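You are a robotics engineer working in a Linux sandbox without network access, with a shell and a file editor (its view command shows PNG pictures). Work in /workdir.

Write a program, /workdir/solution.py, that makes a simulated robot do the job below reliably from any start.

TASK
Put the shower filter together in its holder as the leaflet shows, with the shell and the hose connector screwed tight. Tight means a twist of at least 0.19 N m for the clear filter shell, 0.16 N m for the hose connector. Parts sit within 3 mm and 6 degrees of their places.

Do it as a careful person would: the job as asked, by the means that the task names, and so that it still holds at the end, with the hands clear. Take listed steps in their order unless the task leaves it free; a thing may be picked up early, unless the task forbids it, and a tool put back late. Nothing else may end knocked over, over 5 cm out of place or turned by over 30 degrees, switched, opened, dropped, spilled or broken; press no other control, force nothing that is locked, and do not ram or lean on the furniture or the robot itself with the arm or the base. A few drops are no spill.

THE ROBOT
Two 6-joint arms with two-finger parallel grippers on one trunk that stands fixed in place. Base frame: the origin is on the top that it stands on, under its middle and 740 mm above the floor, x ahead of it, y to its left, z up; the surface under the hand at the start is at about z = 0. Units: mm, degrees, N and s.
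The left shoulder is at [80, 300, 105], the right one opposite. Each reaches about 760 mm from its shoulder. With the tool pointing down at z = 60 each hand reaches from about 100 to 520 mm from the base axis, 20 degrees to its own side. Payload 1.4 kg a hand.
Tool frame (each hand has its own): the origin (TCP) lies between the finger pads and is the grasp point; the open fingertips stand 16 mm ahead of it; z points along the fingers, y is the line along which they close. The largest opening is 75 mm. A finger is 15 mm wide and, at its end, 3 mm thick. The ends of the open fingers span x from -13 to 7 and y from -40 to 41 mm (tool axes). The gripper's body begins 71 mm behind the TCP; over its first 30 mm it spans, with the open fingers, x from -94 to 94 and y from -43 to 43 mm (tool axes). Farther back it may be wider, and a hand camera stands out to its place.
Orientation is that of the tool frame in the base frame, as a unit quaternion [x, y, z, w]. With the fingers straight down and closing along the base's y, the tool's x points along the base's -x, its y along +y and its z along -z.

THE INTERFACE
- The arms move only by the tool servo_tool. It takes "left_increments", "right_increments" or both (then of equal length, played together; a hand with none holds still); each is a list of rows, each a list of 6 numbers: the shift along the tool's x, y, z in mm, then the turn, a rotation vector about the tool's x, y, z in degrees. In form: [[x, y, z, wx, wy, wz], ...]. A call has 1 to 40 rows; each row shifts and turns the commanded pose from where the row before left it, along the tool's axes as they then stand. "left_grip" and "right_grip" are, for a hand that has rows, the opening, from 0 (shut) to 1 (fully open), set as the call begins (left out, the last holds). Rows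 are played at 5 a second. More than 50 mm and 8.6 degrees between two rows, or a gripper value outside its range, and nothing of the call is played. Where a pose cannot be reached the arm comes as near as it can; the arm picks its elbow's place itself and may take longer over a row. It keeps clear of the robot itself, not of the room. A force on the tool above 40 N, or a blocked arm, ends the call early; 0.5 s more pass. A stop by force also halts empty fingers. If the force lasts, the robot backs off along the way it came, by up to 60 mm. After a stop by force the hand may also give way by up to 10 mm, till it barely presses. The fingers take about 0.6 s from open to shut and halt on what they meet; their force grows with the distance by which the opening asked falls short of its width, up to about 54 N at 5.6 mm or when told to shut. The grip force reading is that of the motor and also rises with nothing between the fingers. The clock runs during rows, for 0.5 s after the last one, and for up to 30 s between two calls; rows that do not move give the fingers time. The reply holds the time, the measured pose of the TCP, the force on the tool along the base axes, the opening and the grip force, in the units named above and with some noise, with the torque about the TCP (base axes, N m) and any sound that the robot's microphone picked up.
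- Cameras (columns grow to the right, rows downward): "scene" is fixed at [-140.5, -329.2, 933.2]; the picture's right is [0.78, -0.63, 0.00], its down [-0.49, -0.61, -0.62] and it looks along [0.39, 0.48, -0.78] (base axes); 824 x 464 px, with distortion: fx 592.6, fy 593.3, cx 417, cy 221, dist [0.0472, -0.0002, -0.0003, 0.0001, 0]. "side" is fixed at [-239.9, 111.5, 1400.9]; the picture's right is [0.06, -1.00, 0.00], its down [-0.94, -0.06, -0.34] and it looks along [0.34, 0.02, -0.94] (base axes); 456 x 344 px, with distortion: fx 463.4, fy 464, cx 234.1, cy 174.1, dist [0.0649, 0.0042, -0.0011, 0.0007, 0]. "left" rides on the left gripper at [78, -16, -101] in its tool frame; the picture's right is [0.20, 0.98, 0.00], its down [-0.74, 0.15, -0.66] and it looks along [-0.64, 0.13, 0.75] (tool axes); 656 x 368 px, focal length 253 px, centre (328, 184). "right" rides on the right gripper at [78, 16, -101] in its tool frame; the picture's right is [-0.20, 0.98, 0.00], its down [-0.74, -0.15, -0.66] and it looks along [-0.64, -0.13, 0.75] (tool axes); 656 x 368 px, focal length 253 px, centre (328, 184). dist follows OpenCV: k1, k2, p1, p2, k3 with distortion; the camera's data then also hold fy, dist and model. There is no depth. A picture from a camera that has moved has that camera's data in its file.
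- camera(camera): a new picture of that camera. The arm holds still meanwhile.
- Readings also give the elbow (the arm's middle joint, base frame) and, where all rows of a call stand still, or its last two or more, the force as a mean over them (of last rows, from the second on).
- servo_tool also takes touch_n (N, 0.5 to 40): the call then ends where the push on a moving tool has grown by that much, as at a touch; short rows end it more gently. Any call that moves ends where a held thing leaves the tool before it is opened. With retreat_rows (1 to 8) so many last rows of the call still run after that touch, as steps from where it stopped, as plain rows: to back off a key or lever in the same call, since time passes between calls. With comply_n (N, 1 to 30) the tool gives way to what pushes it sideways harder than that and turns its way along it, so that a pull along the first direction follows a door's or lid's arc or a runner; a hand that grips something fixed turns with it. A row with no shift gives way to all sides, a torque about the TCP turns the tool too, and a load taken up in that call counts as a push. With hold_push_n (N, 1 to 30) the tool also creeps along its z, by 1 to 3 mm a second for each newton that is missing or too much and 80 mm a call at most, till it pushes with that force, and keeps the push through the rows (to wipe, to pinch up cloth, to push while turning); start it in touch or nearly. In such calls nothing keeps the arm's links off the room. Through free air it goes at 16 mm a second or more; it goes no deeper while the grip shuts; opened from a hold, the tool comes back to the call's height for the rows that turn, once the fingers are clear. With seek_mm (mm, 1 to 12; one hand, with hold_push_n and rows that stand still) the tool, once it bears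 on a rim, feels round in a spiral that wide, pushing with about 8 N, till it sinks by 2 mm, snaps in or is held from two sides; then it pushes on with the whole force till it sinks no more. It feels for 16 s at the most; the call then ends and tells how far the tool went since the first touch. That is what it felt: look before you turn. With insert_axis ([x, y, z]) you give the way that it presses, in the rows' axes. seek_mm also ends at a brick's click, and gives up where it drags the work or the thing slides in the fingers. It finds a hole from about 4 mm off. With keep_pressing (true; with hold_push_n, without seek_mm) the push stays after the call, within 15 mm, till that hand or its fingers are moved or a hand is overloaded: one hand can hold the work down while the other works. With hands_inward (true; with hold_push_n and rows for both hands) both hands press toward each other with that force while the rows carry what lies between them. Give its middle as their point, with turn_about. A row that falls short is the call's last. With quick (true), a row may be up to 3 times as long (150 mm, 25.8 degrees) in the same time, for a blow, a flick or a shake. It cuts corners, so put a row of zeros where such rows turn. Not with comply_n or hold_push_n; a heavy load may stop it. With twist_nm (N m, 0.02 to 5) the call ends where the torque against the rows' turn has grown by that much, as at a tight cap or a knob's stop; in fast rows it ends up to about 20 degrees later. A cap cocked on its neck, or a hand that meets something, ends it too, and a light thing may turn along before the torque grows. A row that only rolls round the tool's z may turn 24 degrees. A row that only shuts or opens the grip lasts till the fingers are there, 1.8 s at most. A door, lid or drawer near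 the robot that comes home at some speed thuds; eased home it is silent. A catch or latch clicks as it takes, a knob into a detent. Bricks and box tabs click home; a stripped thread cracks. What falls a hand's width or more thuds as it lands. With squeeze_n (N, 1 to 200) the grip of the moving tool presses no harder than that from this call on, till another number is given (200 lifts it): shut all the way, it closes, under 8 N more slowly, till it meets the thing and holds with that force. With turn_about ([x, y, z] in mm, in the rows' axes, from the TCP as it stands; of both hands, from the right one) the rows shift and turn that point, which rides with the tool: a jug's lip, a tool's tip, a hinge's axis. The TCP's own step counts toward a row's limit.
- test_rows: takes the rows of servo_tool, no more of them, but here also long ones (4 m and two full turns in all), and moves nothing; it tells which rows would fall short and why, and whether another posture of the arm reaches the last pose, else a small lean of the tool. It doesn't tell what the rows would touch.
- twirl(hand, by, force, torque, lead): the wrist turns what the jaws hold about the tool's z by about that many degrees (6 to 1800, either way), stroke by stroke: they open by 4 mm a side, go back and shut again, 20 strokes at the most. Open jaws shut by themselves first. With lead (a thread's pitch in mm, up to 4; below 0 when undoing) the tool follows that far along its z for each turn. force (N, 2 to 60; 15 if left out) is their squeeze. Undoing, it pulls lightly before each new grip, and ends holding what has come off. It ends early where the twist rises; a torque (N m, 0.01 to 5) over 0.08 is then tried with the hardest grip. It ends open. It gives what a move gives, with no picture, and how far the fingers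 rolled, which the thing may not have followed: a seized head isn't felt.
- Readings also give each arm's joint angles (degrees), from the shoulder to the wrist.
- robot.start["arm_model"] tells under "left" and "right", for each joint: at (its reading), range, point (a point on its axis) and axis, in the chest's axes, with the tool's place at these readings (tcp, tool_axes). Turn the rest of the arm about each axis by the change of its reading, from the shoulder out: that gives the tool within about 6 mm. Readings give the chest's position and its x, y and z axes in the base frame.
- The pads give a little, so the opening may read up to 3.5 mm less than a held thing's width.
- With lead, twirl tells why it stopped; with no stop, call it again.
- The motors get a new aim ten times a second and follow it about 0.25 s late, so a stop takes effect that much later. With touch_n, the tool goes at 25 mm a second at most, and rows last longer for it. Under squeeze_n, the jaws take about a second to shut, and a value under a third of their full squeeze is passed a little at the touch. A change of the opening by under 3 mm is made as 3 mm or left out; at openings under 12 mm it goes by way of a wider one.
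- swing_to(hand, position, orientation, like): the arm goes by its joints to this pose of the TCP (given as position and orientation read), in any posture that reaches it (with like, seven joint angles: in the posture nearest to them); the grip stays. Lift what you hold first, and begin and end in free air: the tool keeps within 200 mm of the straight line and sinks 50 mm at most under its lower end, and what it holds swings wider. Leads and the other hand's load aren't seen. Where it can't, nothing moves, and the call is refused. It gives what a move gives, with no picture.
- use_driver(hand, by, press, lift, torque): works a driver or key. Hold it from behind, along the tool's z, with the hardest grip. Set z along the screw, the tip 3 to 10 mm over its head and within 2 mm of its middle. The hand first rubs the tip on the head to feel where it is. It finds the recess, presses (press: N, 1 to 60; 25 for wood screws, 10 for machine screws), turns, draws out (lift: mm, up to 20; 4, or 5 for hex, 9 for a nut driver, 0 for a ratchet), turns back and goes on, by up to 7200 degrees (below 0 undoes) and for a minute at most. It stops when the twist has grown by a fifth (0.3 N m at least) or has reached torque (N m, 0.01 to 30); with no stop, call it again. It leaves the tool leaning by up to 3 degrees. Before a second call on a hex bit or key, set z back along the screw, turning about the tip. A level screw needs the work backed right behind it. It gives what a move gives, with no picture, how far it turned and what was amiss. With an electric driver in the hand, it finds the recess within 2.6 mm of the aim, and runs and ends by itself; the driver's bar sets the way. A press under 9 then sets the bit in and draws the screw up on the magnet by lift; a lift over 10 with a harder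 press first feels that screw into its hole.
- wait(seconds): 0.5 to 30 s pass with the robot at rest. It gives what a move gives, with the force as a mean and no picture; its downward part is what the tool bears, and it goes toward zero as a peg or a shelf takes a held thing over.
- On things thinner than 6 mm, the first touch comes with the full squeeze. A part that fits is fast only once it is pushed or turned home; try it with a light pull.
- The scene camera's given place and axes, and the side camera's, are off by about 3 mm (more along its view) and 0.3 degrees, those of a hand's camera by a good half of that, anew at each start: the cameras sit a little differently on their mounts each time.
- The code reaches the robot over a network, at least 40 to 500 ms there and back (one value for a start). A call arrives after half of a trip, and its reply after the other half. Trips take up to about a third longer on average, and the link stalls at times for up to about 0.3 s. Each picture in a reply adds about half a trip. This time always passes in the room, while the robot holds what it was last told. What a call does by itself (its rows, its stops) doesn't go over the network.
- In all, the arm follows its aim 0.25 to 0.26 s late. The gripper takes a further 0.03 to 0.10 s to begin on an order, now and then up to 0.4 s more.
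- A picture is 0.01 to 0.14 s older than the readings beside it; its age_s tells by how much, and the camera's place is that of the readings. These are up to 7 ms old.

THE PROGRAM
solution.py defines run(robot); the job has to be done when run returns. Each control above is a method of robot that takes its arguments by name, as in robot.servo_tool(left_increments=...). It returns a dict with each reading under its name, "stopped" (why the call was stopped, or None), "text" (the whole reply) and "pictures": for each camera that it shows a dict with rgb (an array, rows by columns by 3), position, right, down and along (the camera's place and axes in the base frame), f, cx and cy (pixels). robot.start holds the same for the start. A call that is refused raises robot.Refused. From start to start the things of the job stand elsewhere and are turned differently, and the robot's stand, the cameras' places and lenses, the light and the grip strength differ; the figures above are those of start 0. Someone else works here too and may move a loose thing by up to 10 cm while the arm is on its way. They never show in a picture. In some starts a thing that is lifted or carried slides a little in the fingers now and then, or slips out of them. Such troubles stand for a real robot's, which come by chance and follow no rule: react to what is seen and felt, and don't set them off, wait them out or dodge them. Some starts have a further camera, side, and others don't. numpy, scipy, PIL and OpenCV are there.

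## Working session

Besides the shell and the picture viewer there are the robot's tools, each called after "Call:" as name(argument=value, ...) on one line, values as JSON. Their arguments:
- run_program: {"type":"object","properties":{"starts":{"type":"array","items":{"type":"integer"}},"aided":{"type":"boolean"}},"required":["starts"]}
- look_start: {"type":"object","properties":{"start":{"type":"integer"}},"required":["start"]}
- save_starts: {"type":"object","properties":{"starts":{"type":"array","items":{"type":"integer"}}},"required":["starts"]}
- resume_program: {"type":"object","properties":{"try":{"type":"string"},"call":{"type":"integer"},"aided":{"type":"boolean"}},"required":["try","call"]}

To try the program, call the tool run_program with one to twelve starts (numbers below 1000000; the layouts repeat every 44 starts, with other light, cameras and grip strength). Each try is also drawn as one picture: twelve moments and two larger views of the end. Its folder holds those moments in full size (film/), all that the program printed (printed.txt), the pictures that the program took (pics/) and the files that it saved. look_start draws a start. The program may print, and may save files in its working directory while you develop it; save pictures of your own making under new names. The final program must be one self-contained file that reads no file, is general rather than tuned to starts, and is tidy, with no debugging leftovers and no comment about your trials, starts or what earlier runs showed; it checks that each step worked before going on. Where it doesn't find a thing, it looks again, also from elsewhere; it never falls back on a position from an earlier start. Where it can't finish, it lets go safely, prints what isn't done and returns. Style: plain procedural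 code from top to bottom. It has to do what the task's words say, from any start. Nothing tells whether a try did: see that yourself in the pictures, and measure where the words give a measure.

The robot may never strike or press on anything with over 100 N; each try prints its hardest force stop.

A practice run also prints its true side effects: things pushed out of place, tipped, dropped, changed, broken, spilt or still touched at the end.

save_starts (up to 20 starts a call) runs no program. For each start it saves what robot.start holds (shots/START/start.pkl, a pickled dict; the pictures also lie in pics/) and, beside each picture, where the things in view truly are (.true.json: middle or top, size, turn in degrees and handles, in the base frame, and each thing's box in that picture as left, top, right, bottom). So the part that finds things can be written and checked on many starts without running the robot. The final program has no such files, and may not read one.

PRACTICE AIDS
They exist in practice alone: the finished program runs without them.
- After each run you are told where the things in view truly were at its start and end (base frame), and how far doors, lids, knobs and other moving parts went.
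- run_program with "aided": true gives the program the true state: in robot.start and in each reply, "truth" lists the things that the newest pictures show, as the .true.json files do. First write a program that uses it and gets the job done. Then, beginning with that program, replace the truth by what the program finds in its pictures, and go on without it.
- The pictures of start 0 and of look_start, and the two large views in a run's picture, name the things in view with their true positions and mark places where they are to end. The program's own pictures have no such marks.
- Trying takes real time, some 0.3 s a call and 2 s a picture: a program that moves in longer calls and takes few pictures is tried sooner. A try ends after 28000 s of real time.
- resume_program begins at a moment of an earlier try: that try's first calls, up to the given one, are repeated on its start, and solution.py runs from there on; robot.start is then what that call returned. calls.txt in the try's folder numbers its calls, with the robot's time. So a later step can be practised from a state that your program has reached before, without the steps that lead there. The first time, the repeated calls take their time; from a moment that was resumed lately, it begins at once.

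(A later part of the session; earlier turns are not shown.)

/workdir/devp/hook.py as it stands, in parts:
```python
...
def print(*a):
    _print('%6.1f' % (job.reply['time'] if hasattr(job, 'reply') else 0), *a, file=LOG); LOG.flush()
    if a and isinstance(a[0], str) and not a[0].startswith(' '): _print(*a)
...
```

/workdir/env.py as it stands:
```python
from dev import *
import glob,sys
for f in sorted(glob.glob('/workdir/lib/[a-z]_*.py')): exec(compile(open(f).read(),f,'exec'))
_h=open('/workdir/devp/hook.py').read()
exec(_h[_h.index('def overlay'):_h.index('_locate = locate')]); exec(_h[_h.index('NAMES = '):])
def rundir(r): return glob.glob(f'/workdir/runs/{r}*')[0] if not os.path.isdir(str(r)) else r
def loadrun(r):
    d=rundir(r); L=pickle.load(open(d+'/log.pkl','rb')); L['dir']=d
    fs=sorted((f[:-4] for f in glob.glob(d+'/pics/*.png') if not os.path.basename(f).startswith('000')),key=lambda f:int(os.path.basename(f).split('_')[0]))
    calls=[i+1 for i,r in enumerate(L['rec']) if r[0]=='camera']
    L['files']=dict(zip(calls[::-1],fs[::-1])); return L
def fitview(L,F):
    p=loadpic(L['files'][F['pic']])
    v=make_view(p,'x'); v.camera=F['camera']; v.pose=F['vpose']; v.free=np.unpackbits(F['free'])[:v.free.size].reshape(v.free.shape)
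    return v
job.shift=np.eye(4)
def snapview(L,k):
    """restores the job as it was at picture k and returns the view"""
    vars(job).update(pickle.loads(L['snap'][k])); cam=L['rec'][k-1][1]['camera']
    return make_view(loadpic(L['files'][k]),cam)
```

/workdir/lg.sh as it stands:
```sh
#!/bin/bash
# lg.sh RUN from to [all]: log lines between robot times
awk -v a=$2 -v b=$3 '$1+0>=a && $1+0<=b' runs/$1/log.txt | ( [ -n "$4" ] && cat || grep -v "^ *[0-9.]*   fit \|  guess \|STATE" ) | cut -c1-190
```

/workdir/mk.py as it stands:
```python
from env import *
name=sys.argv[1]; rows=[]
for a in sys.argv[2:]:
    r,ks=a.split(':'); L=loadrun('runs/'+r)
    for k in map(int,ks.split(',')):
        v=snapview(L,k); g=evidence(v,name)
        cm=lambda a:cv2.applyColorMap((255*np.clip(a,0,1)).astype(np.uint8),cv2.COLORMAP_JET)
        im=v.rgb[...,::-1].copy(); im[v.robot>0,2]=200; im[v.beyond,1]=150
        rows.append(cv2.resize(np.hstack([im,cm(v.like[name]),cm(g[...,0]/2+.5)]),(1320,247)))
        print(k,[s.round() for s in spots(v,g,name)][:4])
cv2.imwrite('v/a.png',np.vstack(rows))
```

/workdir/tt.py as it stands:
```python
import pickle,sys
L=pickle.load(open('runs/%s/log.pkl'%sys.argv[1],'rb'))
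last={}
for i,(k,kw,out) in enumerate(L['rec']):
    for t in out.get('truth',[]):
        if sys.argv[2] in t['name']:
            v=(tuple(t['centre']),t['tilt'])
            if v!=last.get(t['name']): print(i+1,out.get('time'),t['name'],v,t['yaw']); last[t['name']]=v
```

Call:
run_program(starts=[42,36,15,38,12,14,16,17], aided=true)

```text
start 42: the program ran to its end; ended at 1329 s after 505 calls; force stops 0; side effects: none; picture: runs/023_start42/film.png
truly, at the start (base frame, mm): filter strainer middle [134.0, -202.0, 14.0], turned -162.0 degrees; carbon core middle [275.0, 18.0, 38.0], turned -78.0 degrees; pleated sleeve middle [350.0, -271.0, 38.0], turned -36.0 degrees; clear filter shell middle [190.0, 197.0, 29.0], turned -34.0 degrees; hose connector middle [346.0, -172.0, 18.0], turned -168.0 degrees; leaflet middle [526.0, 39.0, 133.0], turned -98.0 degrees
truly, at the end (base frame, mm): filter strainer middle [302.0, -60.0, 64.0], turned -119.0 degrees; carbon core middle [303.0, -60.0, 93.0], turned -86.0 degrees; pleated sleeve middle [304.0, -60.0, 93.0], turned 1.0 degrees; clear filter shell middle [302.0, -60.0, 101.0], turned 65.0 degrees; hose connector middle [302.0, -60.0, 158.0], turned -99.0 degrees
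The filter is together and screwed tight.

start 36: the program ran to its end; ended at 1263 s after 536 calls; force stops 0; side effects: none; picture: runs/023_start36/film.png
truly, at the start (base frame, mm): filter strainer middle [279.0, 3.0, 14.0], turned 116.0 degrees; carbon core middle [393.0, 328.0, 38.0], turned 160.0 degrees; pleated sleeve middle [332.0, -213.0, 38.0], turned 45.0 degrees; clear filter shell middle [12.0, 135.0, 29.0], turned -70.0 degrees; hose connector middle [258.0, -180.0, 18.0], turned 39.0 degrees; leaflet middle [527.0, 72.0, 133.0], turned -86.0 degrees
truly, at the end (base frame, mm): filter strainer middle [253.0, 89.0, 64.0], turned 157.0 degrees; carbon core middle [253.0, 89.0, 93.0], turned 91.0 degrees; pleated sleeve middle [252.0, 89.0, 93.0], turned 39.0 degrees; clear filter shell middle [252.0, 90.0, 101.0], turned 60.0 degrees; hose connector middle [252.0, 90.0, 158.0], turned 87.0 degrees
Trouble: the shell does not go onto the holder
The filter is together and screwed tight.

start 15: the program ran to its end; ended at 560 s after 194 calls; force stops 0; side effects: none; picture: runs/023_start15/film.png
truly, at the start (base frame, mm): filter strainer middle [312.0, -28.0, 14.0], turned -56.0 degrees; carbon core middle [362.0, 58.0, 38.0], turned -123.0 degrees; pleated sleeve middle [120.0, -471.0, 38.0], turned -163.0 degrees; clear filter shell middle [405.0, -122.0, 29.0], turned -14.0 degrees; hose connector middle [174.0, -164.0, 18.0], turned 157.0 degrees; leaflet middle [581.0, -249.0, 133.0], turned -91.0 degrees
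truly, at the end (base frame, mm): filter strainer middle [301.0, -160.0, 64.0], turned 2.0 degrees; carbon core middle [300.0, -161.0, 93.0], turned -143.0 degrees; pleated sleeve middle [120.0, -471.0, 38.0], turned -163.0 degrees; clear filter shell middle [405.0, -122.0, 29.0], turned -14.0 degrees; hose connector middle [174.0, -164.0, 18.0], turned 157.0 degrees
Trouble: the sleeve is nowhere to be seen
Trouble: the sleeve is nowhere to be seen
Not done: the sleeve is not in place; the shell is not in place; the connector is not in place

start 38: the program ran to its end; ended at 979 s after 414 calls; force stops 0; side effects: none; picture: runs/023_start38/film.png
truly, at the start (base frame, mm): filter strainer middle [357.0, -3.0, 14.0], turned 54.0 degrees; carbon core middle [273.0, 179.0, 38.0], turned -121.0 degrees; pleated sleeve middle [391.0, -174.0, 38.0], turned -118.0 degrees; clear filter shell middle [215.0, -25.0, 29.0], turned -81.0 degrees; hose connector middle [290.0, -279.0, 18.0], turned 57.0 degrees; leaflet middle [603.0, -293.0, 133.0], turned -94.0 degrees
truly, at the end (base frame, mm): filter strainer middle [303.0, -160.0, 64.0], turned -56.0 degrees; carbon core middle [302.0, -160.0, 93.0], turned -155.0 degrees; pleated sleeve middle [302.0, -160.0, 93.0], turned -49.0 degrees; clear filter shell middle [302.0, -160.0, 101.0], turned 14.0 degrees; hose connector middle [302.0, -160.0, 158.0], turned 105.0 degrees
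The filter is together and screwed tight.

start 12: the program ran to its end; ended at 1232 s after 477 calls; force stops 0; side effects: none; picture: runs/023_start12/film.png
truly, at the start (base frame, mm): filter strainer middle [208.0, -233.0, 14.0], turned -100.0 degrees; carbon core middle [268.0, 397.0, 38.0], turned 143.0 degrees; pleated sleeve middle [96.0, 70.0, 38.0], turned -91.0 degrees; clear filter shell middle [140.0, 159.0, 29.0], turned -152.0 degrees; hose connector middle [150.0, -10.0, 18.0], turned -154.0 degrees; leaflet middle [552.0, 151.0, 133.0], turned -95.0 degrees
truly, at the end (base frame, mm): filter strainer middle [253.0, 90.0, 64.0], turned -25.0 degrees; carbon core middle [253.0, 90.0, 93.0], turned 66.0 degrees; pleated sleeve middle [254.0, 89.0, 93.0], turned -83.0 degrees; clear filter shell middle [252.0, 90.0, 101.0], turned 109.0 degrees; hose connector middle [252.0, 90.0, 158.0], turned -69.0 degrees
The filter is together and screwed tight.

start 14: the program ran to its end; ended at 1450 s after 657 calls; force stops 0; side effects: none; picture: runs/023_start14/film.png
truly, at the start (base frame, mm): filter strainer middle [269.0, -97.0, 14.0], turned -179.0 degrees; carbon core middle [424.0, -43.0, 38.0], turned -64.0 degrees; pleated sleeve middle [264.0, 190.0, 38.0], turned -59.0 degrees; clear filter shell middle [387.0, 95.0, 29.0], turned -99.0 degrees; hose connector middle [288.0, 123.0, 18.0], turned 98.0 degrees; leaflet middle [564.0, -54.0, 133.0], turned -91.0 degrees
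truly, at the end (base frame, mm): carbon core middle [303.0, 41.0, 93.0], turned -115.0 degrees; pleated sleeve middle [303.0, 40.0, 93.0], turned -86.0 degrees; clear filter shell middle [302.0, 40.0, 101.0], turned -149.0 degrees; hose connector middle [302.0, 40.0, 158.0], turned 160.0 degrees
Trouble: the strainer has moved
Trouble: stopped in row 32 (left hand): the held thing left the tool; the commanded pose is now the measured one
The filter is together and screwed tight.

start 16: the program ran to its end; ended at 963 s after 395 calls; force stops 0; side effects: none; picture: runs/023_start16/film.png
truly, at the start (base frame, mm): filter strainer middle [383.0, -168.0, 14.0], turned 146.0 degrees; carbon core middle [237.0, 24.0, 38.0], turned -43.0 degrees; pleated sleeve middle [450.0, 130.0, 38.0], turned -131.0 degrees; clear filter shell middle [348.0, 209.0, 29.0], turned 159.0 degrees; hose connector middle [246.0, -76.0, 18.0], turned -114.0 degrees; leaflet middle [622.0, 145.0, 133.0], turned -95.0 degrees
truly, at the end (base frame, mm): filter strainer middle [302.0, 40.0, 64.0], turned -180.0 degrees; carbon core middle [301.0, 40.0, 93.0], turned -32.0 degrees; pleated sleeve middle [301.0, 40.0, 93.0], turned -155.0 degrees; clear filter shell middle [302.0, 40.0, 101.0], turned 116.0 degrees; hose connector middle [286.0, 292.0, 18.0], turned -47.0 degrees
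Trouble: the strainer has moved
Trouble: the arm does not reach along its way
Trouble: the arm does not reach along its way
Not done: the connector is not in place

start 17: the program ran to its end; ended at 1075 s after 442 calls; force stops 0; side effects: none; picture: runs/023_start17/film.png
truly, at the start (base frame, mm): filter strainer middle [371.0, -177.0, 14.0], turned -75.0 degrees; carbon core middle [416.0, 100.0, 38.0], turned -123.0 degrees; pleated sleeve middle [331.0, 56.0, 38.0], turned -60.0 degrees; clear filter shell middle [293.0, 188.0, 29.0], turned -106.0 degrees; hose connector middle [152.0, -141.0, 18.0], turned -148.0 degrees; leaflet middle [622.0, -22.0, 133.0], turned -81.0 degrees
truly, at the end (base frame, mm): filter strainer middle [302.0, -60.0, 64.0], turned -54.0 degrees; carbon core middle [303.0, -60.0, 93.0], turned -158.0 degrees; pleated sleeve middle [303.0, -61.0, 93.0], turned -73.0 degrees; clear filter shell middle [302.0, -60.0, 101.0], turned 111.0 degrees; hose connector middle [302.0, -60.0, 158.0], turned -120.0 degrees
The filter is together and screwed tight.
```

```bash
cd /workdir; grep -n "sleeve" runs/023_start15/log.txt | grep -v "  fit " | head -30 | cut -c1-200; echo; grep "Trouble\| plan \|>> find" runs/023_start16/log.txt | cut -c1-140;  python3 tt.py 023_start16 connector
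```

```text
4:   8.6   detect sleeve pic 4 ['scene', 'side', 'scene', 'side'] 1.31 (array([-18., 572.,  21.]), array([-0.1,  1. ,  0. ])) [([120.0, -471.0, 38.0], 0)]
18:  62.3   >> inspect ['sleeve', 'left'] call 21
118:  94.0   >> find ['sleeve'] call 32
119: 101.3   detect sleeve pic 35 ['scene', 'side'] 0.43 (array([ 123., -477.,   38.]), array([0., 0., 1.])) [([120.0, -471.0, 38.0], 0)]
120: 101.3   >> inspect ['sleeve', 'right'] call 35
130: 104.9   detect sleeve pic 37 ['right'] 0.26 (array([ 117., -472.,   38.]), array([0., 0., 1.])) [([120.0, -471.0, 38.0], 0)]
143: 115.2   detect sleeve pic 40 ['right'] 0.12 (array([506., -92.,  21.]), array([0., 1., 0.])) [([120.0, -471.0, 38.0], 0)]
144: 126.0   detect sleeve pic 43 ['right'] 0.25 (array([501., -84.,  21.]), array([-0.,  1.,  0.])) [([120.0, -471.0, 38.0], 0)]
145: 126.0   >> inspect ['sleeve', 'right'] call 43
155: 131.5   detect sleeve pic 45 ['right'] 0.21 (array([506., -80.,  21.]), array([0., 1., 0.])) [([120.0, -471.0, 38.0], 0)]
168: 136.8   detect sleeve pic 47 ['right'] 0.25 (array([495., -78.,  21.]), array([0., 1., 0.])) [([120.0, -471.0, 38.0], 0)]
169: 147.6   detect sleeve pic 50 ['right'] 0.00 None [([120.0, -471.0, 38.0], 0)]
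170: 152.0   detect sleeve pic 52 ['right'] 0.00 None [([120.0, -471.0, 38.0], 0)]
171: 165.5   detect sleeve pic 55 ['left'] 0.00 None [([120.0, -471.0, 38.0], 0)]
172: 176.3   detect sleeve pic 58 ['left'] 0.00 None [([120.0, -471.0, 38.0], 0)]
173: 193.1   detect sleeve pic 61 ['right'] 0.00 None [([120.0, -471.0, 38.0], 0)]
174: 208.7   detect sleeve pic 64 ['left'] 0.00 None [([120.0, -471.0, 38.0], 0)]
175: 219.6   detect sleeve pic 67 ['left'] 0.00 None [([120.0, -471.0, 38.0], 0)]
176: 223.8   detect sleeve pic 69 ['left'] 0.00 None [([120.0, -471.0, 38.0], 0)]
177: 237.0   detect sleeve pic 72 ['right'] 0.00 None [([120.0, -471.0, 38.0], 0)]
178: 248.4   detect sleeve pic 75 ['left'] 0.00 None [([120.0, -471.0, 38.0], 0)]
179: 248.4 Trouble: the sleeve is nowhere to be seen
233: 321.5    review sleeve 0.07 0.23 -1.0963040638125463
291: 387.9    review sleeve 0.08 0.29 -3.3478158018435664
294: 387.9   STATE 145 ('sleeve',)
295: 387.9   >> find ['sleeve'] call 145
296: 392.5   detect sleeve pic 148 ['scene', 'side'] 0.44 (array([ 123., -477.,   38.]), array([0., 0., 1.])) [([120.0, -471.0, 38.0], 0)]
297: 392.5   >> inspect ['sleeve', 'right'] call 148
301: 396.2   detect sleeve pic 150 ['right'] 0.22 (array([ 117., -468.,   38.]), array([0., 0., 1.])) [([120.0, -471.0, 38.0], 0)]
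314: 406.6   detect sleeve pic 153 ['right'] 0.12 (array([505., -91.,  21.]), array([0.1, 1. , 0. ])) [([120.0, -471.0, 38.0], 0)]

 114.8  plan strainer right 10 True 37 upright
 118.1 Trouble: the strainer has moved
 143.3  plan strainer right 25 True 59 upright
 226.8  plan core right 15 True 2 upright
 318.4  plan sleeve left 20 True 3 upright
 394.4  plan shell left 90 False 190 lying
 432.9  plan shell left 45 False 40 lying
 483.1  plan shell left 20 True 3 upright
 782.7  plan connector left 15 True 25 upright
 935.5 Trouble: the arm does not reach along its way
 938.9 Trouble: the arm does not reach along its way
1 4.5 hose connector ((246.0, -76.0, 18.0), 0) -114.0
329 811.2 hose connector ((245.0, -77.0, 18.0), 0) -113.0
330 813.2 hose connector ((244.0, -75.0, 34.0), 1) -113.0
332 819.9 hose connector ((295.0, 37.0, 199.0), 0) -69.0
334 823.2 hose connector ((294.0, 45.0, 178.0), 1) -68.0
335 825.4 hose connector ((297.0, 41.0, 179.0), 1) -67.0
336 827.7 hose connector ((299.0, 40.0, 179.0), 2) -66.0
337 829.9 hose connector ((298.0, 41.0, 179.0), 2) -65.0
339 834.4 hose connector ((298.0, 42.0, 179.0), 2) -63.0
340 836.6 hose connector ((300.0, 39.0, 179.0), 3) -62.0
342 841.1 hose connector ((297.0, 41.0, 178.0), 2) -60.0
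344 844.4 hose connector ((297.0, 40.0, 178.0), 2) -59.0
345 846.6 hose connector ((299.0, 39.0, 178.0), 3) -58.0
346 848.8 hose connector ((298.0, 40.0, 178.0), 2) -57.0
347 851.1 hose connector ((297.0, 39.0, 178.0), 2) -56.0
348 853.3 hose connector ((298.0, 40.0, 178.0), 3) -54.0
349 855.5 hose connector ((297.0, 38.0, 178.0), 3) -53.0
350 857.8 hose connector ((297.0, 40.0, 178.0), 3) -52.0
351 860.0 hose connector ((298.0, 40.0, 178.0), 3) -51.0
353 862.6 hose connector ((301.0, 40.0, 177.0), 1) -50.0
354 864.9 hose connector ((300.0, 39.0, 178.0), 0) -50.0
355 867.4 hose connector ((299.0, 39.0, 177.0), 0) -48.0
356 869.6 hose connector ((299.0, 38.0, 178.0), 1) -48.0
357 871.9 hose connector ((299.0, 39.0, 178.0), 1) -46.0
358 874.1 hose connector ((300.0, 39.0, 178.0), 1) -45.0
359 876.4 hose connector ((300.0, 38.0, 178.0), 1) -45.0
360 878.6 hose connector ((299.0, 39.0, 178.0), 1) -43.0
364 886.4 hose connector ((299.0, 38.0, 178.0), 1) -40.0
365 888.6 hose connector ((297.0, 39.0, 178.0), 2) -39.0
366 890.8 hose connector ((298.0, 38.0, 178.0), 2) -38.0
367 893.1 hose connector ((297.0, 38.0, 178.0), 2) -37.0
368 894.7 hose connector ((298.0, 38.0, 178.0), 3) -36.0
369 896.9 hose connector ((298.0, 40.0, 178.0), 3) -35.0
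370 899.1 hose connector ((298.0, 39.0, 179.0), 3) -33.0
372 901.8 hose connector ((301.0, 36.0, 180.0), 1) -33.0
373 904.0 hose connector ((299.0, 36.0, 180.0), 0) -32.0
374 906.3 hose connector ((297.0, 39.0, 180.0), 1) -30.0
375 908.5 hose connector ((300.0, 38.0, 181.0), 1) -29.0
376 910.8 hose connector ((301.0, 36.0, 181.0), 1) -28.0
377 913.1 hose connector ((300.0, 36.0, 181.0), 1) -27.0
378 915.3 hose connector ((300.0, 37.0, 181.0), 1) -26.0
379 916.9 hose connector ((301.0, 36.0, 180.0), 1) -25.0
380 919.1 hose connector ((301.0, 36.0, 180.0), 2) -24.0
381 921.8 hose connector ((303.0, 33.0, 169.0), 1) -23.0
382 926.0 hose connector ((303.0, 33.0, 170.0), 1) -102.0
383 928.7 hose connector ((302.0, 35.0, 182.0), 3) -101.0
384 932.9 hose connector ((306.0, 25.0, 179.0), 2) -22.0
385 935.5 hose connector ((307.0, 24.0, 180.0), 3) -21.0
387 938.9 hose connector ((307.0, 23.0, 180.0), 3) -20.0
388 948.2 hose connector ((288.0, 293.0, 36.0), 1) -48.0
389 949.5 hose connector ((289.0, 293.0, 36.0), 1) -48.0
391 952.5 hose connector ((295.0, 293.0, 27.0), 2) -48.0
392 955.1 hose connector ((286.0, 292.0, 18.0), 1) -47.0
393 957.0 hose connector ((286.0, 292.0, 18.0), 0) -47.0
```

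```bash
cd /workdir && ./lg.sh 023_start16 810 945 all | cut -c1-170 | head -90; python3 mk.py sleeve 023_start15:35,37,150
```

```text
 813.2   fit 282 pic 331 left see_load connector sup 0.62 91 [-1.2 -1.  -0.6  0.1  0.4  0. ] at [244.7 -73.5  15.2]
 813.2   fit 283 pic 331 left see_load connector sup 0.62 91 [-1.2 -1.  -0.7  0.1  0.5  0. ] at [244.7 -73.5  15.2]
 813.2   STATE 331 ('left',)
 813.2   >> seat ['left'] call 331
 819.9   fit 284 pic 333 left sight_holder holder sup 0.48 95 [0.8 1.5 0.5 0.3 0.2 0.1] at [303.3  45.    0.5]
 819.9   fit 285 pic 333 left see_load connector sup 0.66 91 [-0.1 -0.1  0.1 -0.1  0.2 -0. ] at [297.3  41.5 178. ]
 819.9   fit 286 pic 333 left see_load connector sup 0.66 91 [-0.2 -0.1  0.1 -0.1  0.2 -0. ] at [297.3  41.5 178. ]
 819.9   fit 287 pic 333 left see_seated shell sup 0.31 150 [-0.3  0.9 -0.2  0.  -0.1 -0. ] at [302.3  44.4  49.8]
 819.9    off [-1.28 -6.81 19.56] tilt [ 1.3 -0.8]
 841.1    trimmed [-2.   -0.32 -0.33]
 841.1   fit 288 pic 343 left sight_holder holder sup 0.49 101 [ 0.1  0.1  0.7  0.   0.3 -0.1] at [302.7  43.6   0.7]
 841.1   fit 289 pic 343 left see_load connector sup 0.61 91 [-0.2 -0.  -0.  -0.   0.1  0. ] at [299.4  44.9 157.7]
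 841.1   fit 290 pic 343 left see_load connector sup 0.61 91 [-0.2 -0.  -0.  -0.   0.2  0. ] at [299.4  44.9 157.7]
 841.1   fit 291 pic 343 left see_seated shell sup 0.35 126 [-0.8  0.1 -0.3  0.  -0.1  0. ] at [301.9  43.5  49.7]
 841.1    off [-1.99  0.83 -0.42] tilt [-0.5  0.2]
 860.0    trimmed [ 0.11 -0.67  0.68]
 860.0   fit 292 pic 352 left sight_holder holder sup 0.49 84 [ 0.6 -0.3  1.4 -0.3 -0.1 -0.1] at [303.3  43.1   1.4]
 860.0   fit 293 pic 352 left see_load connector sup 0.58 91 [-0.  -0.1  0.  -0.1 -0.3 -0. ] at [301.1  43.5 158.9]
 860.0   fit 294 pic 352 left see_load connector sup 0.58 91 [-0.  -0.1  0.  -0.1 -0.4  0. ] at [301.1  43.5 158.9]
 860.0   fit 295 pic 352 left see_seated shell sup 0.32 124 [-0.5 -0.2 -0.2 -0.1  0.  -0. ] at [302.1  43.3  49.8]
 860.0    off [-0.47 -0.65  0.53] tilt [-2.5  0.3]
 880.9    trimmed [-0.22 -1.17 -0.01]
 880.9   fit 296 pic 362 left sight_holder holder sup 0.51 96 [-0.1 -0.4  1.7 -0.3  0.1 -0. ] at [302.6  43.    1.7]
 880.9   fit 297 pic 362 left see_load connector sup 0.61 91 [-0.   0.  -0.  -0.   0.2  0. ] at [301.2  42.8 158. ]
 880.9   fit 298 pic 362 left see_load connector sup 0.61 91 [-0.   0.  -0.  -0.   0.2  0. ] at [301.1  42.8 158. ]
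 880.9   fit 299 pic 362 left see_seated shell sup 0.34 126 [-0.7 -0.4  0.1 -0.  -0.1  0. ] at [301.9  43.2  50.1]
 880.9    off [ 0.05 -0.81 -0.33] tilt [-0.1  0.3]
 899.1    trimmed [ 0.43 -0.94  0.8 ]
 899.1   fit 300 pic 371 left sight_holder holder sup 0.47 85 [ 0.9 -0.8  1.  -0.3 -0.1 -0.1] at [303.5  42.8   1. ]
 899.1   fit 301 pic 371 left see_load connector sup 0.55 91 [-0.  -0.1  0.3 -0.  -0.2  0. ] at [301.4  43.1 159. ]
 899.1   fit 302 pic 371 left see_load connector sup 0.55 91 [-0.1 -0.1  0.3 -0.  -0.3  0. ] at [301.4  43.1 159. ]
 899.1   fit 303 pic 371 left see_seated shell sup 0.31 129 [-0.4 -1.1 -0.5  0.1 -0.2 -0. ] at [302.1  42.7  49.5]
 899.1    off [ 0.3  -0.14  0.81] tilt [-2.3 -0.5]
 919.1    trimmed [ 2.91 -3.66  2.55]
 921.8    dip [305.1  37.9 148.4] 143.0 [-1.42, 2.38, 2.29]
 926.0    started [304.5  37.6 148.9] [0.03, 0.03, 0.04]
 928.7    dip [303.   38.8 162. ] 159.92296151339994 [1.93, -1.28, 0.74]
 935.5    dip [309.5  27.7 160.2] 160.0 [1.67, -1.47, 0.32]
 935.5   fit 304 pic 386 left sight_holder holder sup 0.47 92 [ 0.4 -0.6  0.9 -0.3  0.1 -0.1] at [302.9  43.2   0.9]
 935.5   fit 305 pic 386 left see_load connector sup 0.56 93 [ 0.1  0.1 -0.2 -0.   0.7  0. ] at [309.1  27.6 160.2]
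 935.5   fit 306 pic 386 left see_load connector sup 0.56 93 [ 0.1  0.1 -0.2 -0.   0.8 -0. ] at [309.1  27.6 160.2]
 935.5   fit 307 pic 386 left see_seated shell sup 0.34 138 [-0.5 -1.2  0.3 -0.   0.  -0. ] at [302.1  42.6  50.3]
 935.5    off [  8.37 -15.85   1.91] tilt [-1.   2.6]
 935.5 Trouble: the arm does not reach along its way
 935.5   >> recover [] call 386
 938.9 Trouble: the arm does not reach along its way
 938.9   >> put_down ['left'] call 387
35 [array([484., -62.,   0.]), array([ 482., -100.,    0.]), array([ 480., -138.,    0.])]
37 [array([ 127., -469.,    0.]), array([ 140., -500.,    0.])]
150 [array([ 128., -468.,    0.]), array([ 138., -500.,    0.])]
```

View /workdir/v/a.png

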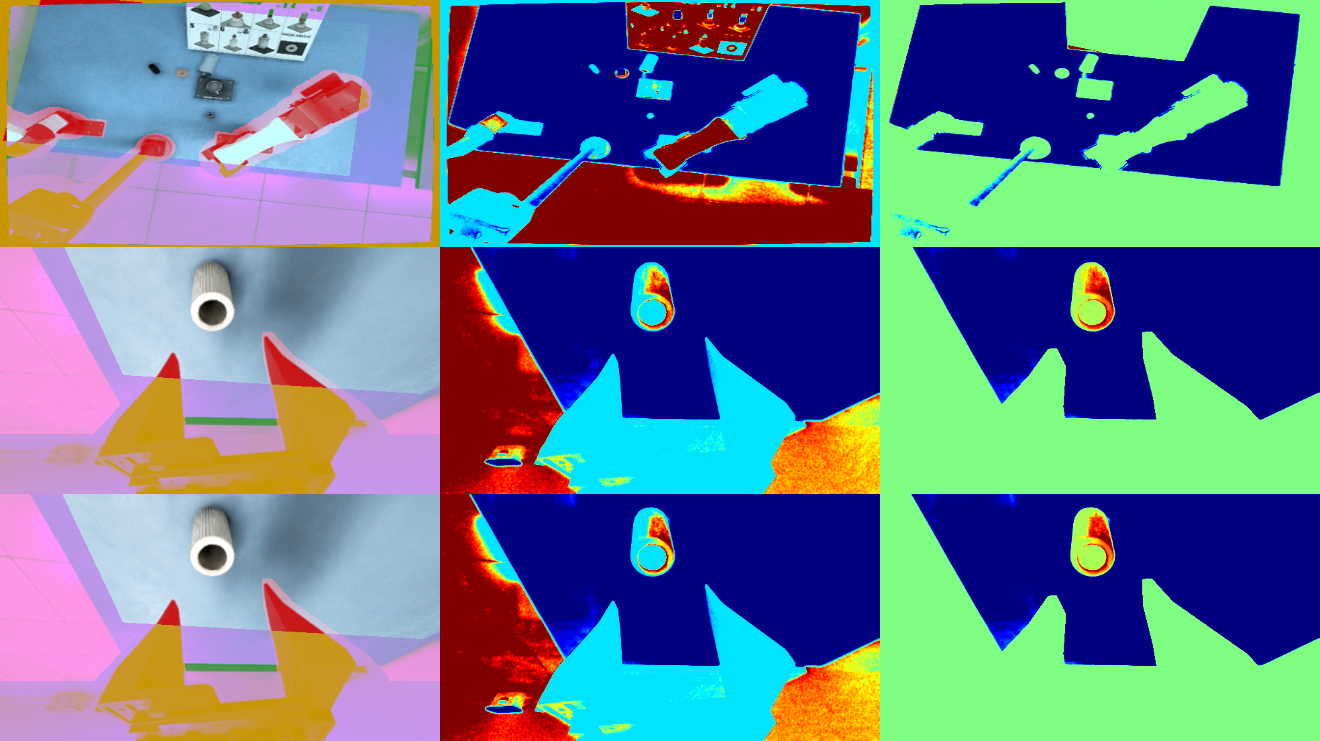

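```bash
cd /workdir && cat tr.py; cat > w2.py <<'E'
from env import *
L=loadrun('runs/'+sys.argv[1]); h=sys.argv[2]
for k in sorted(L['snap']):
    if int(sys.argv[3])<=k<=int(sys.argv[4]):
        S=pickle.loads(L['snap'][k]); a=S['arms'][h]
        print(k,'q',a.q.round(1),'lead',(a.aim-a.q).round(2),'drag',a.drag[0].round(2),a.drag[1].round(2))
E
python3 w2.py 023_start16 left 300 390; python3 tr.py 023_start16 left 333 352; sed -n 120,142p runs/023_start15/log.txt | grep "guess"
```

```text
from env import *
L=loadrun(sys.argv[1]); hand=sys.argv[2]; a,b=int(sys.argv[3]),int(sys.argv[4])
s=int(L['dir'].split('start')[-1])
P=None
S=start(s) if s<44 else L['start']
P=read_pose(S,hand); qp=joints_for(hand,P); ap=qp
for i,(k,kw,o) in enumerate(L['rec']):
    if k!='servo_tool': continue
    for r in kw.get(hand+'_increments',[]): P=P@nudge(np.array(r))
    if o['stopped']: P=read_pose(o,hand)
    q=read_joints(o,hand); aim=joints_for(hand,P)
    if a<=i+1<=b: print(i+1,len(kw.get(hand+'_increments',[])),'daim',(aim-ap).round(2),'dq',(q-qp).round(2),'lead',(aim-q).round(2))
    qp=q; ap=aim
313 q [ -8.9   3.4  18.1 -28.3 -43.5  48.2] lead [-0.16  4.18 -2.67  1.58 -1.6  -4.24] drag [ 0.31  1.88 -0.25  0.61  0.67 -0.7 ] [-0.45 -1.24 -1.29 -0.04 -1.17 -2.28]
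315 q [-59.9  44.5 -31.6 -14.3  -3.1  29.1] lead [-0.52 -0.59  1.35 -0.1  -0.27 -3.03] drag [ 0.31  0.4  -0.25  0.61  0.67 -0.7 ] [-0.45 -1.24 -0.37 -0.08 -1.17 -2.28]
319 q [-62.8  25.3  -5.1 -35.3  -3.    1.8] lead [-0.38 -1.    0.73  0.51 -1.23 -1.9 ] drag [ 0.31  0.4   1.85  0.55  0.14 -0.7 ] [-0.57 -2.21 -0.37 -1.27 -1.18 -2.3 ]
323 q [-63.2  29.7  -0.8 -45.4  -3.5   1.5] lead [-0.86  0.29  2.01 -0.94  0.19 -3.35] drag [ 0.31  0.19  2.08  0.36  0.2  -0.7 ] [-0.82 -2.33 -0.37 -1.05 -0.99 -2.3 ]
331 q [-62.9  29.4  -4.6 -39.8  -3.5   4.4] lead [-0.34 -2.82  0.01  0.37 -0.45 -1.88] drag [ 0.31  0.91  2.08  0.5   0.2  -0.7 ] [-0.9  -2.37  0.01 -1.08 -1.06 -2.3 ]
333 q [-47.   16.7 -24.2  -5.9   3.9  31.7] lead [ 0.41  0.7  -1.24  0.52  0.14 -2.73] drag [ 0.31  0.78  2.08  0.51  0.16 -0.7 ] [-0.9  -2.37 -0.74 -1.08 -1.06 -2.3 ]
343 q [-47.2  12.8 -14.4 -12.8   6.6  39.9] lead [-0.17 -0.61  0.2   0.35  0.29 -2.6 ] drag [ 0.55  0.78  1.38  0.45  0.18 -0.7 ] [-0.9  -1.98 -0.74 -1.55 -1.06 -2.3 ]
352 q [-48.1  12.9 -14.5 -12.1   9.8  49.3] lead [-0.13 -0.61  0.33 -1.93  0.1  -2.43] drag [ 0.55  0.78  1.38  0.03  0.15 -0.7 ] [-0.9  -1.98 -0.74 -1.93 -1.06 -2.3 ]
362 q [-47.3  15.4 -17.8  -7.9   9.6  57.8] lead [-0.28 -0.67  0.27  0.17  0.57 -2.47] drag [ 0.35  0.62  1.38  0.17  0.5  -0.7 ] [-0.9  -1.98 -0.87 -1.9  -0.86 -2.3 ]
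371 q [-48.6  15.4 -18.1  -6.1  13.   68. ] lead [-0.26 -0.71  0.43 -2.14  0.36 -2.72] drag [ 0.35  0.62  1.38 -0.36  0.37 -0.7 ] [-0.9  -1.98 -0.87 -2.07 -0.86 -2.3 ]
386 q [-48.2  19.1 -23.4  -3.   11.7  80.7] lead [-0.17 -2.02  0.35 -0.9  -0.09 -2.6 ] drag [ 0.28  0.4   1.38  0.19  0.52 -0.7 ] [-0.62 -1.98 -0.85 -1.92 -0.71 -2.3 ]
390 q [ -0.1 -14.2  45.  -48.2  -1.5   5.7] lead [ 0.63  3.98 -1.92 -1.98 -1.41 -4.1 ] drag [ 0.28  1.6   0.1   0.19  0.52 -0.7 ] [-0.62 -1.98 -0.85 -1.96 -0.71 -2.3 ]
334 7 daim [ 0.58 -6.23 11.76 -8.48  0.28 -0.5 ] dq [ 0.28 -3.81  9.62 -6.47  0.8  -0.02] lead [ 0.74 -1.75  0.93 -1.49 -0.41 -3.22]
335 7 daim [-0.89  1.12 -0.59 -1.17  0.56  1.71] dq [-0.2   0.01  0.02 -0.89  0.12  0.98] lead [ 0.05 -0.65  0.32 -1.77  0.04 -2.49]
336 7 daim [-0.2   0.01  0.02 -0.19  0.29  0.99] dq [-0.14  0.01 -0.01 -0.43  0.47  1.  ] lead [-0.02 -0.64  0.36 -1.53 -0.14 -2.5 ]
337 7 daim [-0.14  0.01 -0.01  2.26  0.39  1.  ] dq [-0.09  0.    0.    0.49  0.29  1.11] lead [-0.06 -0.63  0.34  0.24 -0.05 -2.61]
338 7 daim [-0.09  0.    0.   -1.99  0.42  1.11] dq [ 0.02 -0.08  0.07 -0.14  0.29  0.93] lead [-0.17 -0.55  0.27 -1.62  0.08 -2.43]
339 7 daim [ 0.02 -0.08  0.07 -0.01  0.24  0.93] dq [-0.02  0.04  0.    0.36  0.51  1.11] lead [-0.13 -0.67  0.34 -1.99 -0.18 -2.61]
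340 7 daim [-0.02  0.04  0.   -0.12 -0.41  1.11] dq [ 0.01  0.03 -0.   -0.73 -0.    1.07] lead [-0.16 -0.66  0.35 -1.37 -0.59 -2.58]
341 7 daim [ 0.01  0.03 -0.    2.34  0.73  1.07] dq [-0.03 -0.07  0.02  0.21  0.09  0.92] lead [-0.12 -0.56  0.32  0.75  0.05 -2.42]
342 7 daim [-0.03 -0.07  0.02  0.32  0.31  0.92] dq [-0.01  0.01  0.11  0.73  0.09  1.1 ] lead [-0.14 -0.65  0.23  0.34  0.27 -2.6 ]
344 7 daim [-0.01  0.01  0.11 -2.34  0.15  1.1 ] dq [-0.16  0.03 -0.05 -0.12  0.33  1.18] lead [ 0.01 -0.66  0.39 -1.88  0.1  -2.69]
345 7 daim [-0.16  0.03 -0.05 -0.01  0.46  1.18] dq [-0.08 -0.04  0.04 -0.3   0.5   1.11] lead [-0.07 -0.59  0.31 -1.59  0.06 -2.62]
346 7 daim [-0.08 -0.04  0.04  2.33  0.3   1.11] dq [-0.09  0.06 -0.    0.62  0.29  1.39] lead [-0.06 -0.7   0.35  0.12  0.07 -2.9 ]
347 7 daim [-0.09  0.06 -0.   -1.97  0.39  1.39] dq [-0.14  0.   -0.02  0.07  0.2   1.19] lead [-0.01 -0.63  0.37 -1.92  0.26 -2.7 ]
348 7 daim [-0.14  0.   -0.02  0.01  0.57  1.19] dq [-0.18 -0.02 -0.01  0.12  1.    1.31] lead [ 0.03 -0.61  0.35 -2.02 -0.18 -2.81]
349 7 daim [-0.18 -0.02 -0.01  1.17  0.33  1.31] dq [-0.08  0.02 -0.01 -0.04 -0.19  1.11] lead [-0.07 -0.65  0.35 -0.81  0.34 -2.61]
350 7 daim [-0.08  0.02 -0.01  1.26  0.54  1.11] dq [-0.06 -0.01 -0.05  0.57  0.69  1.16] lead [-0.09 -0.62  0.39 -0.12  0.19 -2.66]
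351 7 daim [-0.06 -0.01 -0.05 -2.03  0.29  1.16] dq [-0.04  0.01 -0.01 -0.21  0.41  0.93] lead [-0.11 -0.64  0.35 -1.93  0.08 -2.44]
 104.9    guess [0.81 0.76 0.33] [ 117. -471.   37.] [ 0. -0.  1.]
 104.9    guess [0.79 0.74 0.33] [ 117. -471.   37.] [0. 0. 1.]
 104.9    guess [0.16 0.16 0.06] [ 123. -487.   20.] [-0.3  1.  -0. ]
 104.9    guess [0.21 0.21 0.1 ] [ 123. -489.   21.] [ 0.4 -0.9  0. ]
```

```bash
cd /workdir && cat > w3.py <<'E'
from env import *
for r in sorted(glob.glob('runs/02[23]*')):
    L=pickle.load(open(r+'/log.pkl','rb')); stops=[i+1 for i,x in enumerate(L['rec']) if x[2].get('stopped')]
    ks=sorted(L['snap'])
    if not stops: continue
    h='left' if 'left hand' in L['rec'][stops[-1]-1][2]['stopped'] else 'right'
    def at(k):
        a=pickle.loads(L['snap'][k])['arms'][h]; return a.drag.mean(0).round(1)
    print(r[5:],h,stops,at([k for k in ks if k<stops[0]][-1]),at([k for k in ks if k<stops[-1]][-1]),at(ks[-1]))
E
python3 w3.py; grep "REPLY" runs/023_start16/log.txt | cut -c1-120; python3 tr.py 023_start16 left 283 313 | cut -c1-200
```

```text
022_start1 right [332, 456, 538, 635] [-0.1  0.4 -0.2 -0.3 -0.   0.3] [ 0.1 -0.5 -0.1 -0.3 -0.1 -0.9] [ 0.1 -0.2 -0.3 -0.2 -0.3 -1.4]
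022_start10 left [247, 398] [-0.1  0.2 -0.6 -0.3  0.2  0.2] [ 0.1 -0.2  0.2 -0.8 -0.1 -1.5] [ 0.   0.1 -0.3 -0.1 -0.2 -1.5]
022_start11 right [229, 260, 296, 440] [ 0.  -0.2 -0.7  0.2  0.3 -0.1] [ 0.2 -0.5  0.  -0.6  0.1 -1.3] [ 0.3 -0.1  0.1 -0.5 -0.2 -1.5]
022_start13 left [286, 322, 367, 491] [-0.1 -0.2 -0.4  0.1  0.1  0.4] [-0.2 -0.3 -0.3 -0.1 -0.  -1.4] [-0.   0.1 -0.4 -0.1 -0.2 -1.5]
022_start5 left [185, 312, 438] [-0.1  0.4 -0.4 -0.6  0.1  0.1] [ 0.3 -0.3  0.1 -0.6 -0.4 -1.4] [ 0.3  0.6 -0.5 -0.1 -0.3 -1.1]
022_start9 left [238, 280, 397] [-0.1 -0.4 -0.  -0.5 -0.1  0.1] [ 0.1 -0.1 -0.3 -0.2  0.1  0.2] [ 0.1  0.3 -0.4 -0.2 -0.3 -1. ]
023_start12 left [293, 453] [-0.3 -0.8  0.6 -0.6  0.3  0.5] [ 0.  -0.3 -0.2 -0.7 -0.1 -1.5] [ 0.  -0.1 -0.3 -0.2 -0.1 -1.5]
023_start14 left [257, 380, 412, 449, 491, 632] [ 0.1 -0.5  0.  -0.1 -0.1 -0. ] [ 1.  -0.4  0.6 -0.8  0.7 -0.4] [ 0.6 -0.4 -0.3  0.3 -0.  -1.1]
023_start16 left [237, 292] [-0.1 -0.5  0.5 -0.5  0.2  0.2] [-0.1 -0.5  0.5 -0.5  0.2  0.2] [-0.2 -0.2 -0.4 -0.9 -0.1 -1.5]
023_start17 right [285, 417] [-0.  -0.  -0.1 -0.2  0.1 -0. ] [ 0.8 -0.7  0.  -0.6 -1.  -1.5] [ 0.7  0.3 -0.6  0.1 -0.3 -1.5]
023_start36 left [344, 388, 513] [ 0.1 -0.1 -0.1 -0.4 -0.   0.2] [-0.2 -0.  -0.3 -0.3 -0.1 -1.5] [-0.2  0.4 -0.8  0.1 -0.  -1.4]
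023_start38 right [229, 289, 393] [ 0.1 -0.1 -0.7  0.1  0.  -0.1] [ 0.2 -0.3 -0.3 -0.1 -0.3 -1.5] [-0.   0.1 -0.6  0.1 -0.1 -1.3]
023_start42 right [323, 484] [-0.2  0.5 -0.4  0.1 -0.1 -0.1] [ 0.3 -0.5  0.3 -1.3 -0.3 -1.5] [ 0.1 -0.5  0.3 -0.6 -0.1 -1.5]
 583.2   REPLY 237 stopped in row 5 (left hand): the torque grew by the amount asked; the commanded pose is now the meas
 735.4   REPLY 292 stopped in row 10 (left hand): the torque grew by the amount asked; the commanded pose is now the mea
283 4 daim [ 0.12 -1.37  1.06 -1.1   0.72  1.58] dq [ 0.09 -0.01 -0.03 -0.03  0.08  0.02] lead [-0.02 -0.03 -0.38 -0.29 -0.07 -1.49]
284 24 daim [  3.47   1.32  -0.92   0.26  19.71 146.56] dq [  3.01   0.07   0.42  -0.86  18.78 145.92] lead [ 0.44  1.22 -1.72  0.82  0.86 -0.84]
285 7 daim [-0.36 -1.23  1.2  -2.54  0.24 -0.63] dq [ 0.   -0.07 -0.01 -1.23  0.27 -0.05] lead [ 0.08  0.06 -0.52 -0.49  0.84 -1.42]
286 7 daim [ 0.    0.99 -0.01  2.21 -0.74 -0.05] dq [-0.04 -0.52  0.07  0.9  -0.09  0.12] lead [ 0.12  1.56 -0.6   0.83  0.19 -1.6 ]
287 6 daim [-0.04 -1.46  0.08 -0.85 -0.09  0.12] dq [-0.1  -0.04 -0.06  0.27  0.17  0.  ] lead [ 0.18  0.14 -0.47 -0.29 -0.07 -1.47]
288 34 daim [  -3.17    2.03   -1.36    1.81  -19.85 -147.58] dq [  -2.73    0.72   -0.53    1.16  -19.4  -146.22] lead [-0.26  1.45 -1.3   0.36 -0.52 -2.84]
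289 4 daim [ 0.34 -1.35  0.77 -0.37  0.62  1.36] dq [ 0.06  0.   -0.07  0.03  0.09  0.1 ] lead [ 0.02  0.1  -0.46 -0.05  0.01 -1.58]
290 24 daim [  3.26   1.3   -0.63  -0.47  19.99 146.77] dq [  2.97   0.05   0.66  -1.48  19.12 146.1 ] lead [ 0.31  1.35 -1.75  0.96  0.88 -0.91]
291 6 daim [-0.26 -1.27  1.17 -0.94 -0.76 -0.56] dq [-0.19 -0.05 -0.07  0.26  0.21  0.09] lead [ 0.24  0.13 -0.51 -0.23 -0.09 -1.56]
292 34 daim [ -0.92  -0.47   1.15  -5.06  -3.84 -35.92] dq [ -0.71  -0.31   0.61  -5.29  -3.91 -37.48] lead [ 0.02 -0.03  0.03 -0.   -0.02 -0.  ]
293 4 daim [ 0.02  0.15 -0.68  0.13  0.19 -1.47] dq [ 0.15  0.02 -0.03  0.16  0.2   1.63] lead [-0.11  0.09 -0.62 -0.03 -0.03 -3.1 ]
294 9 daim [ 1.09  1.58 -1.75  5.98  4.51 37.95] dq [ 0.67  0.52 -1.16  5.69  3.67 37.06] lead [ 0.31  1.16 -1.21  0.25  0.81 -2.21]
295 4 daim [-0.28 -2.7   2.2  -1.79 -1.51 -1.72] dq [-0.05 -0.21  0.4  -0.48 -0.17 -0.28] lead [ 0.08 -1.34  0.6  -1.06 -0.52 -3.65]
296 6 daim [-0.05  1.33 -1.04  0.87  0.68  2.15] dq [-0.02  0.08  0.01  0.34  0.17  0.11] lead [ 0.05 -0.08 -0.45 -0.52 -0.02 -1.6 ]
297 3 daim [-0.02 -1.45  1.17 -1.4  -0.77 -4.2 ] dq [ 0.05 -0.07 -0.02 -0.14 -0.16 -0.71] lead [-0.02 -1.46  0.74 -1.78 -0.63 -5.09]
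298 3 daim [-0.48 -0.02  0.03 -0.34 -0.13 -2.  ] dq [-0.32 -0.02  0.05 -0.34 -0.03 -1.59] lead [-0.19 -1.47  0.72 -1.78 -0.73 -5.5 ]
299 3 daim [ 0.76 -0.02  0.03 -0.33 -0.14 -2.  ] dq [ 0.31 -0.07  0.04 -0.29 -0.17 -1.92] lead [ 0.26 -1.41  0.71 -1.82 -0.7  -5.57]
300 3 daim [-0.8  -0.02  0.03 -0.33 -0.15 -1.99] dq [-0.36 -0.03  0.06 -0.31 -0.15 -1.89] lead [-0.19 -1.4   0.68 -1.84 -0.7  -5.68]
301 3 daim [ 0.75 -0.02  0.03 -0.32 -0.16 -1.99] dq [ 0.25 -0.02  0.05 -0.35 -0.16 -2.04] lead [ 0.32 -1.4   0.66 -1.81 -0.71 -5.63]
302 3 daim [-0.29 -0.02  0.03 -0.32 -0.17 -1.99] dq [-0.14  0.02 -0.01 -0.2  -0.12 -1.67] lead [ 0.17 -1.44  0.71 -1.93 -0.76 -5.94]
303 3 daim [-0.55 -0.02  0.03 -0.31 -0.18 -1.98] dq [-0.09 -0.08  0.09 -0.35 -0.19 -1.89] lead [-0.28 -1.38  0.65 -1.89 -0.75 -6.04]
304 3 daim [-0.03 -0.02  0.03 -0.3  -0.19 -1.98] dq [-0.08  0.    0.01 -0.27 -0.1  -1.83] lead [-0.23 -1.4   0.68 -1.92 -0.84 -6.19]
305 3 daim [ 0.27 -0.02  0.03 -0.29 -0.2  -1.98] dq [ 0.03 -0.01  0.02 -0.28 -0.21 -1.87] lead [ 0.   -1.41  0.69 -1.94 -0.82 -6.3 ]
306 3 daim [-0.33 -0.02  0.03 -0.29 -0.21 -1.97] dq [-0.06  0.03  0.01 -0.33 -0.21 -2.21] lead [-0.27 -1.45  0.71 -1.9  -0.83 -6.06]
307 3 daim [-0.04 -0.02  0.03 -0.28 -0.22 -1.97] dq [-0.01 -0.02  0.04 -0.23 -0.2  -1.7 ] lead [-0.3  -1.45  0.7  -1.95 -0.85 -6.33]
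308 3 daim [-0.04 -0.02  0.03 -0.27 -0.23 -1.97] dq [-0.04 -0.01  0.02 -0.08 -0.08 -0.31] lead [-0.3  -1.46  0.7  -2.14 -1.   -7.99]
309 4 daim [ 0.33  1.45 -1.15  1.95  1.16  6.5 ] dq [ 0.03  0.02  0.   -0.01  0.18  1.11] lead [ 0.   -0.03 -0.45 -0.18 -0.03 -2.6 ]
310 2 daim [ 0.03  0.02  0.   -0.01  0.18  1.11] dq [ 0.05 -0.01 -0.01 -0.01  0.    0.61] lead [-0.01 -0.   -0.43 -0.18  0.15 -2.1 ]
311 7 daim [ -1.14   1.43 -10.08   9.94   0.78   2.29] dq [-0.62  0.47 -9.37  9.13  0.42  2.48] lead [-0.53  0.96 -1.15  0.63  0.51 -2.29]
312 22 daim [ 37.39 -10.96  31.11 -17.44 -50.85 -10.67] dq [ 36.98 -14.17  32.61 -18.4  -48.71  -8.7 ] lead [-0.12  4.17 -2.65  1.59 -1.62 -4.27]
```

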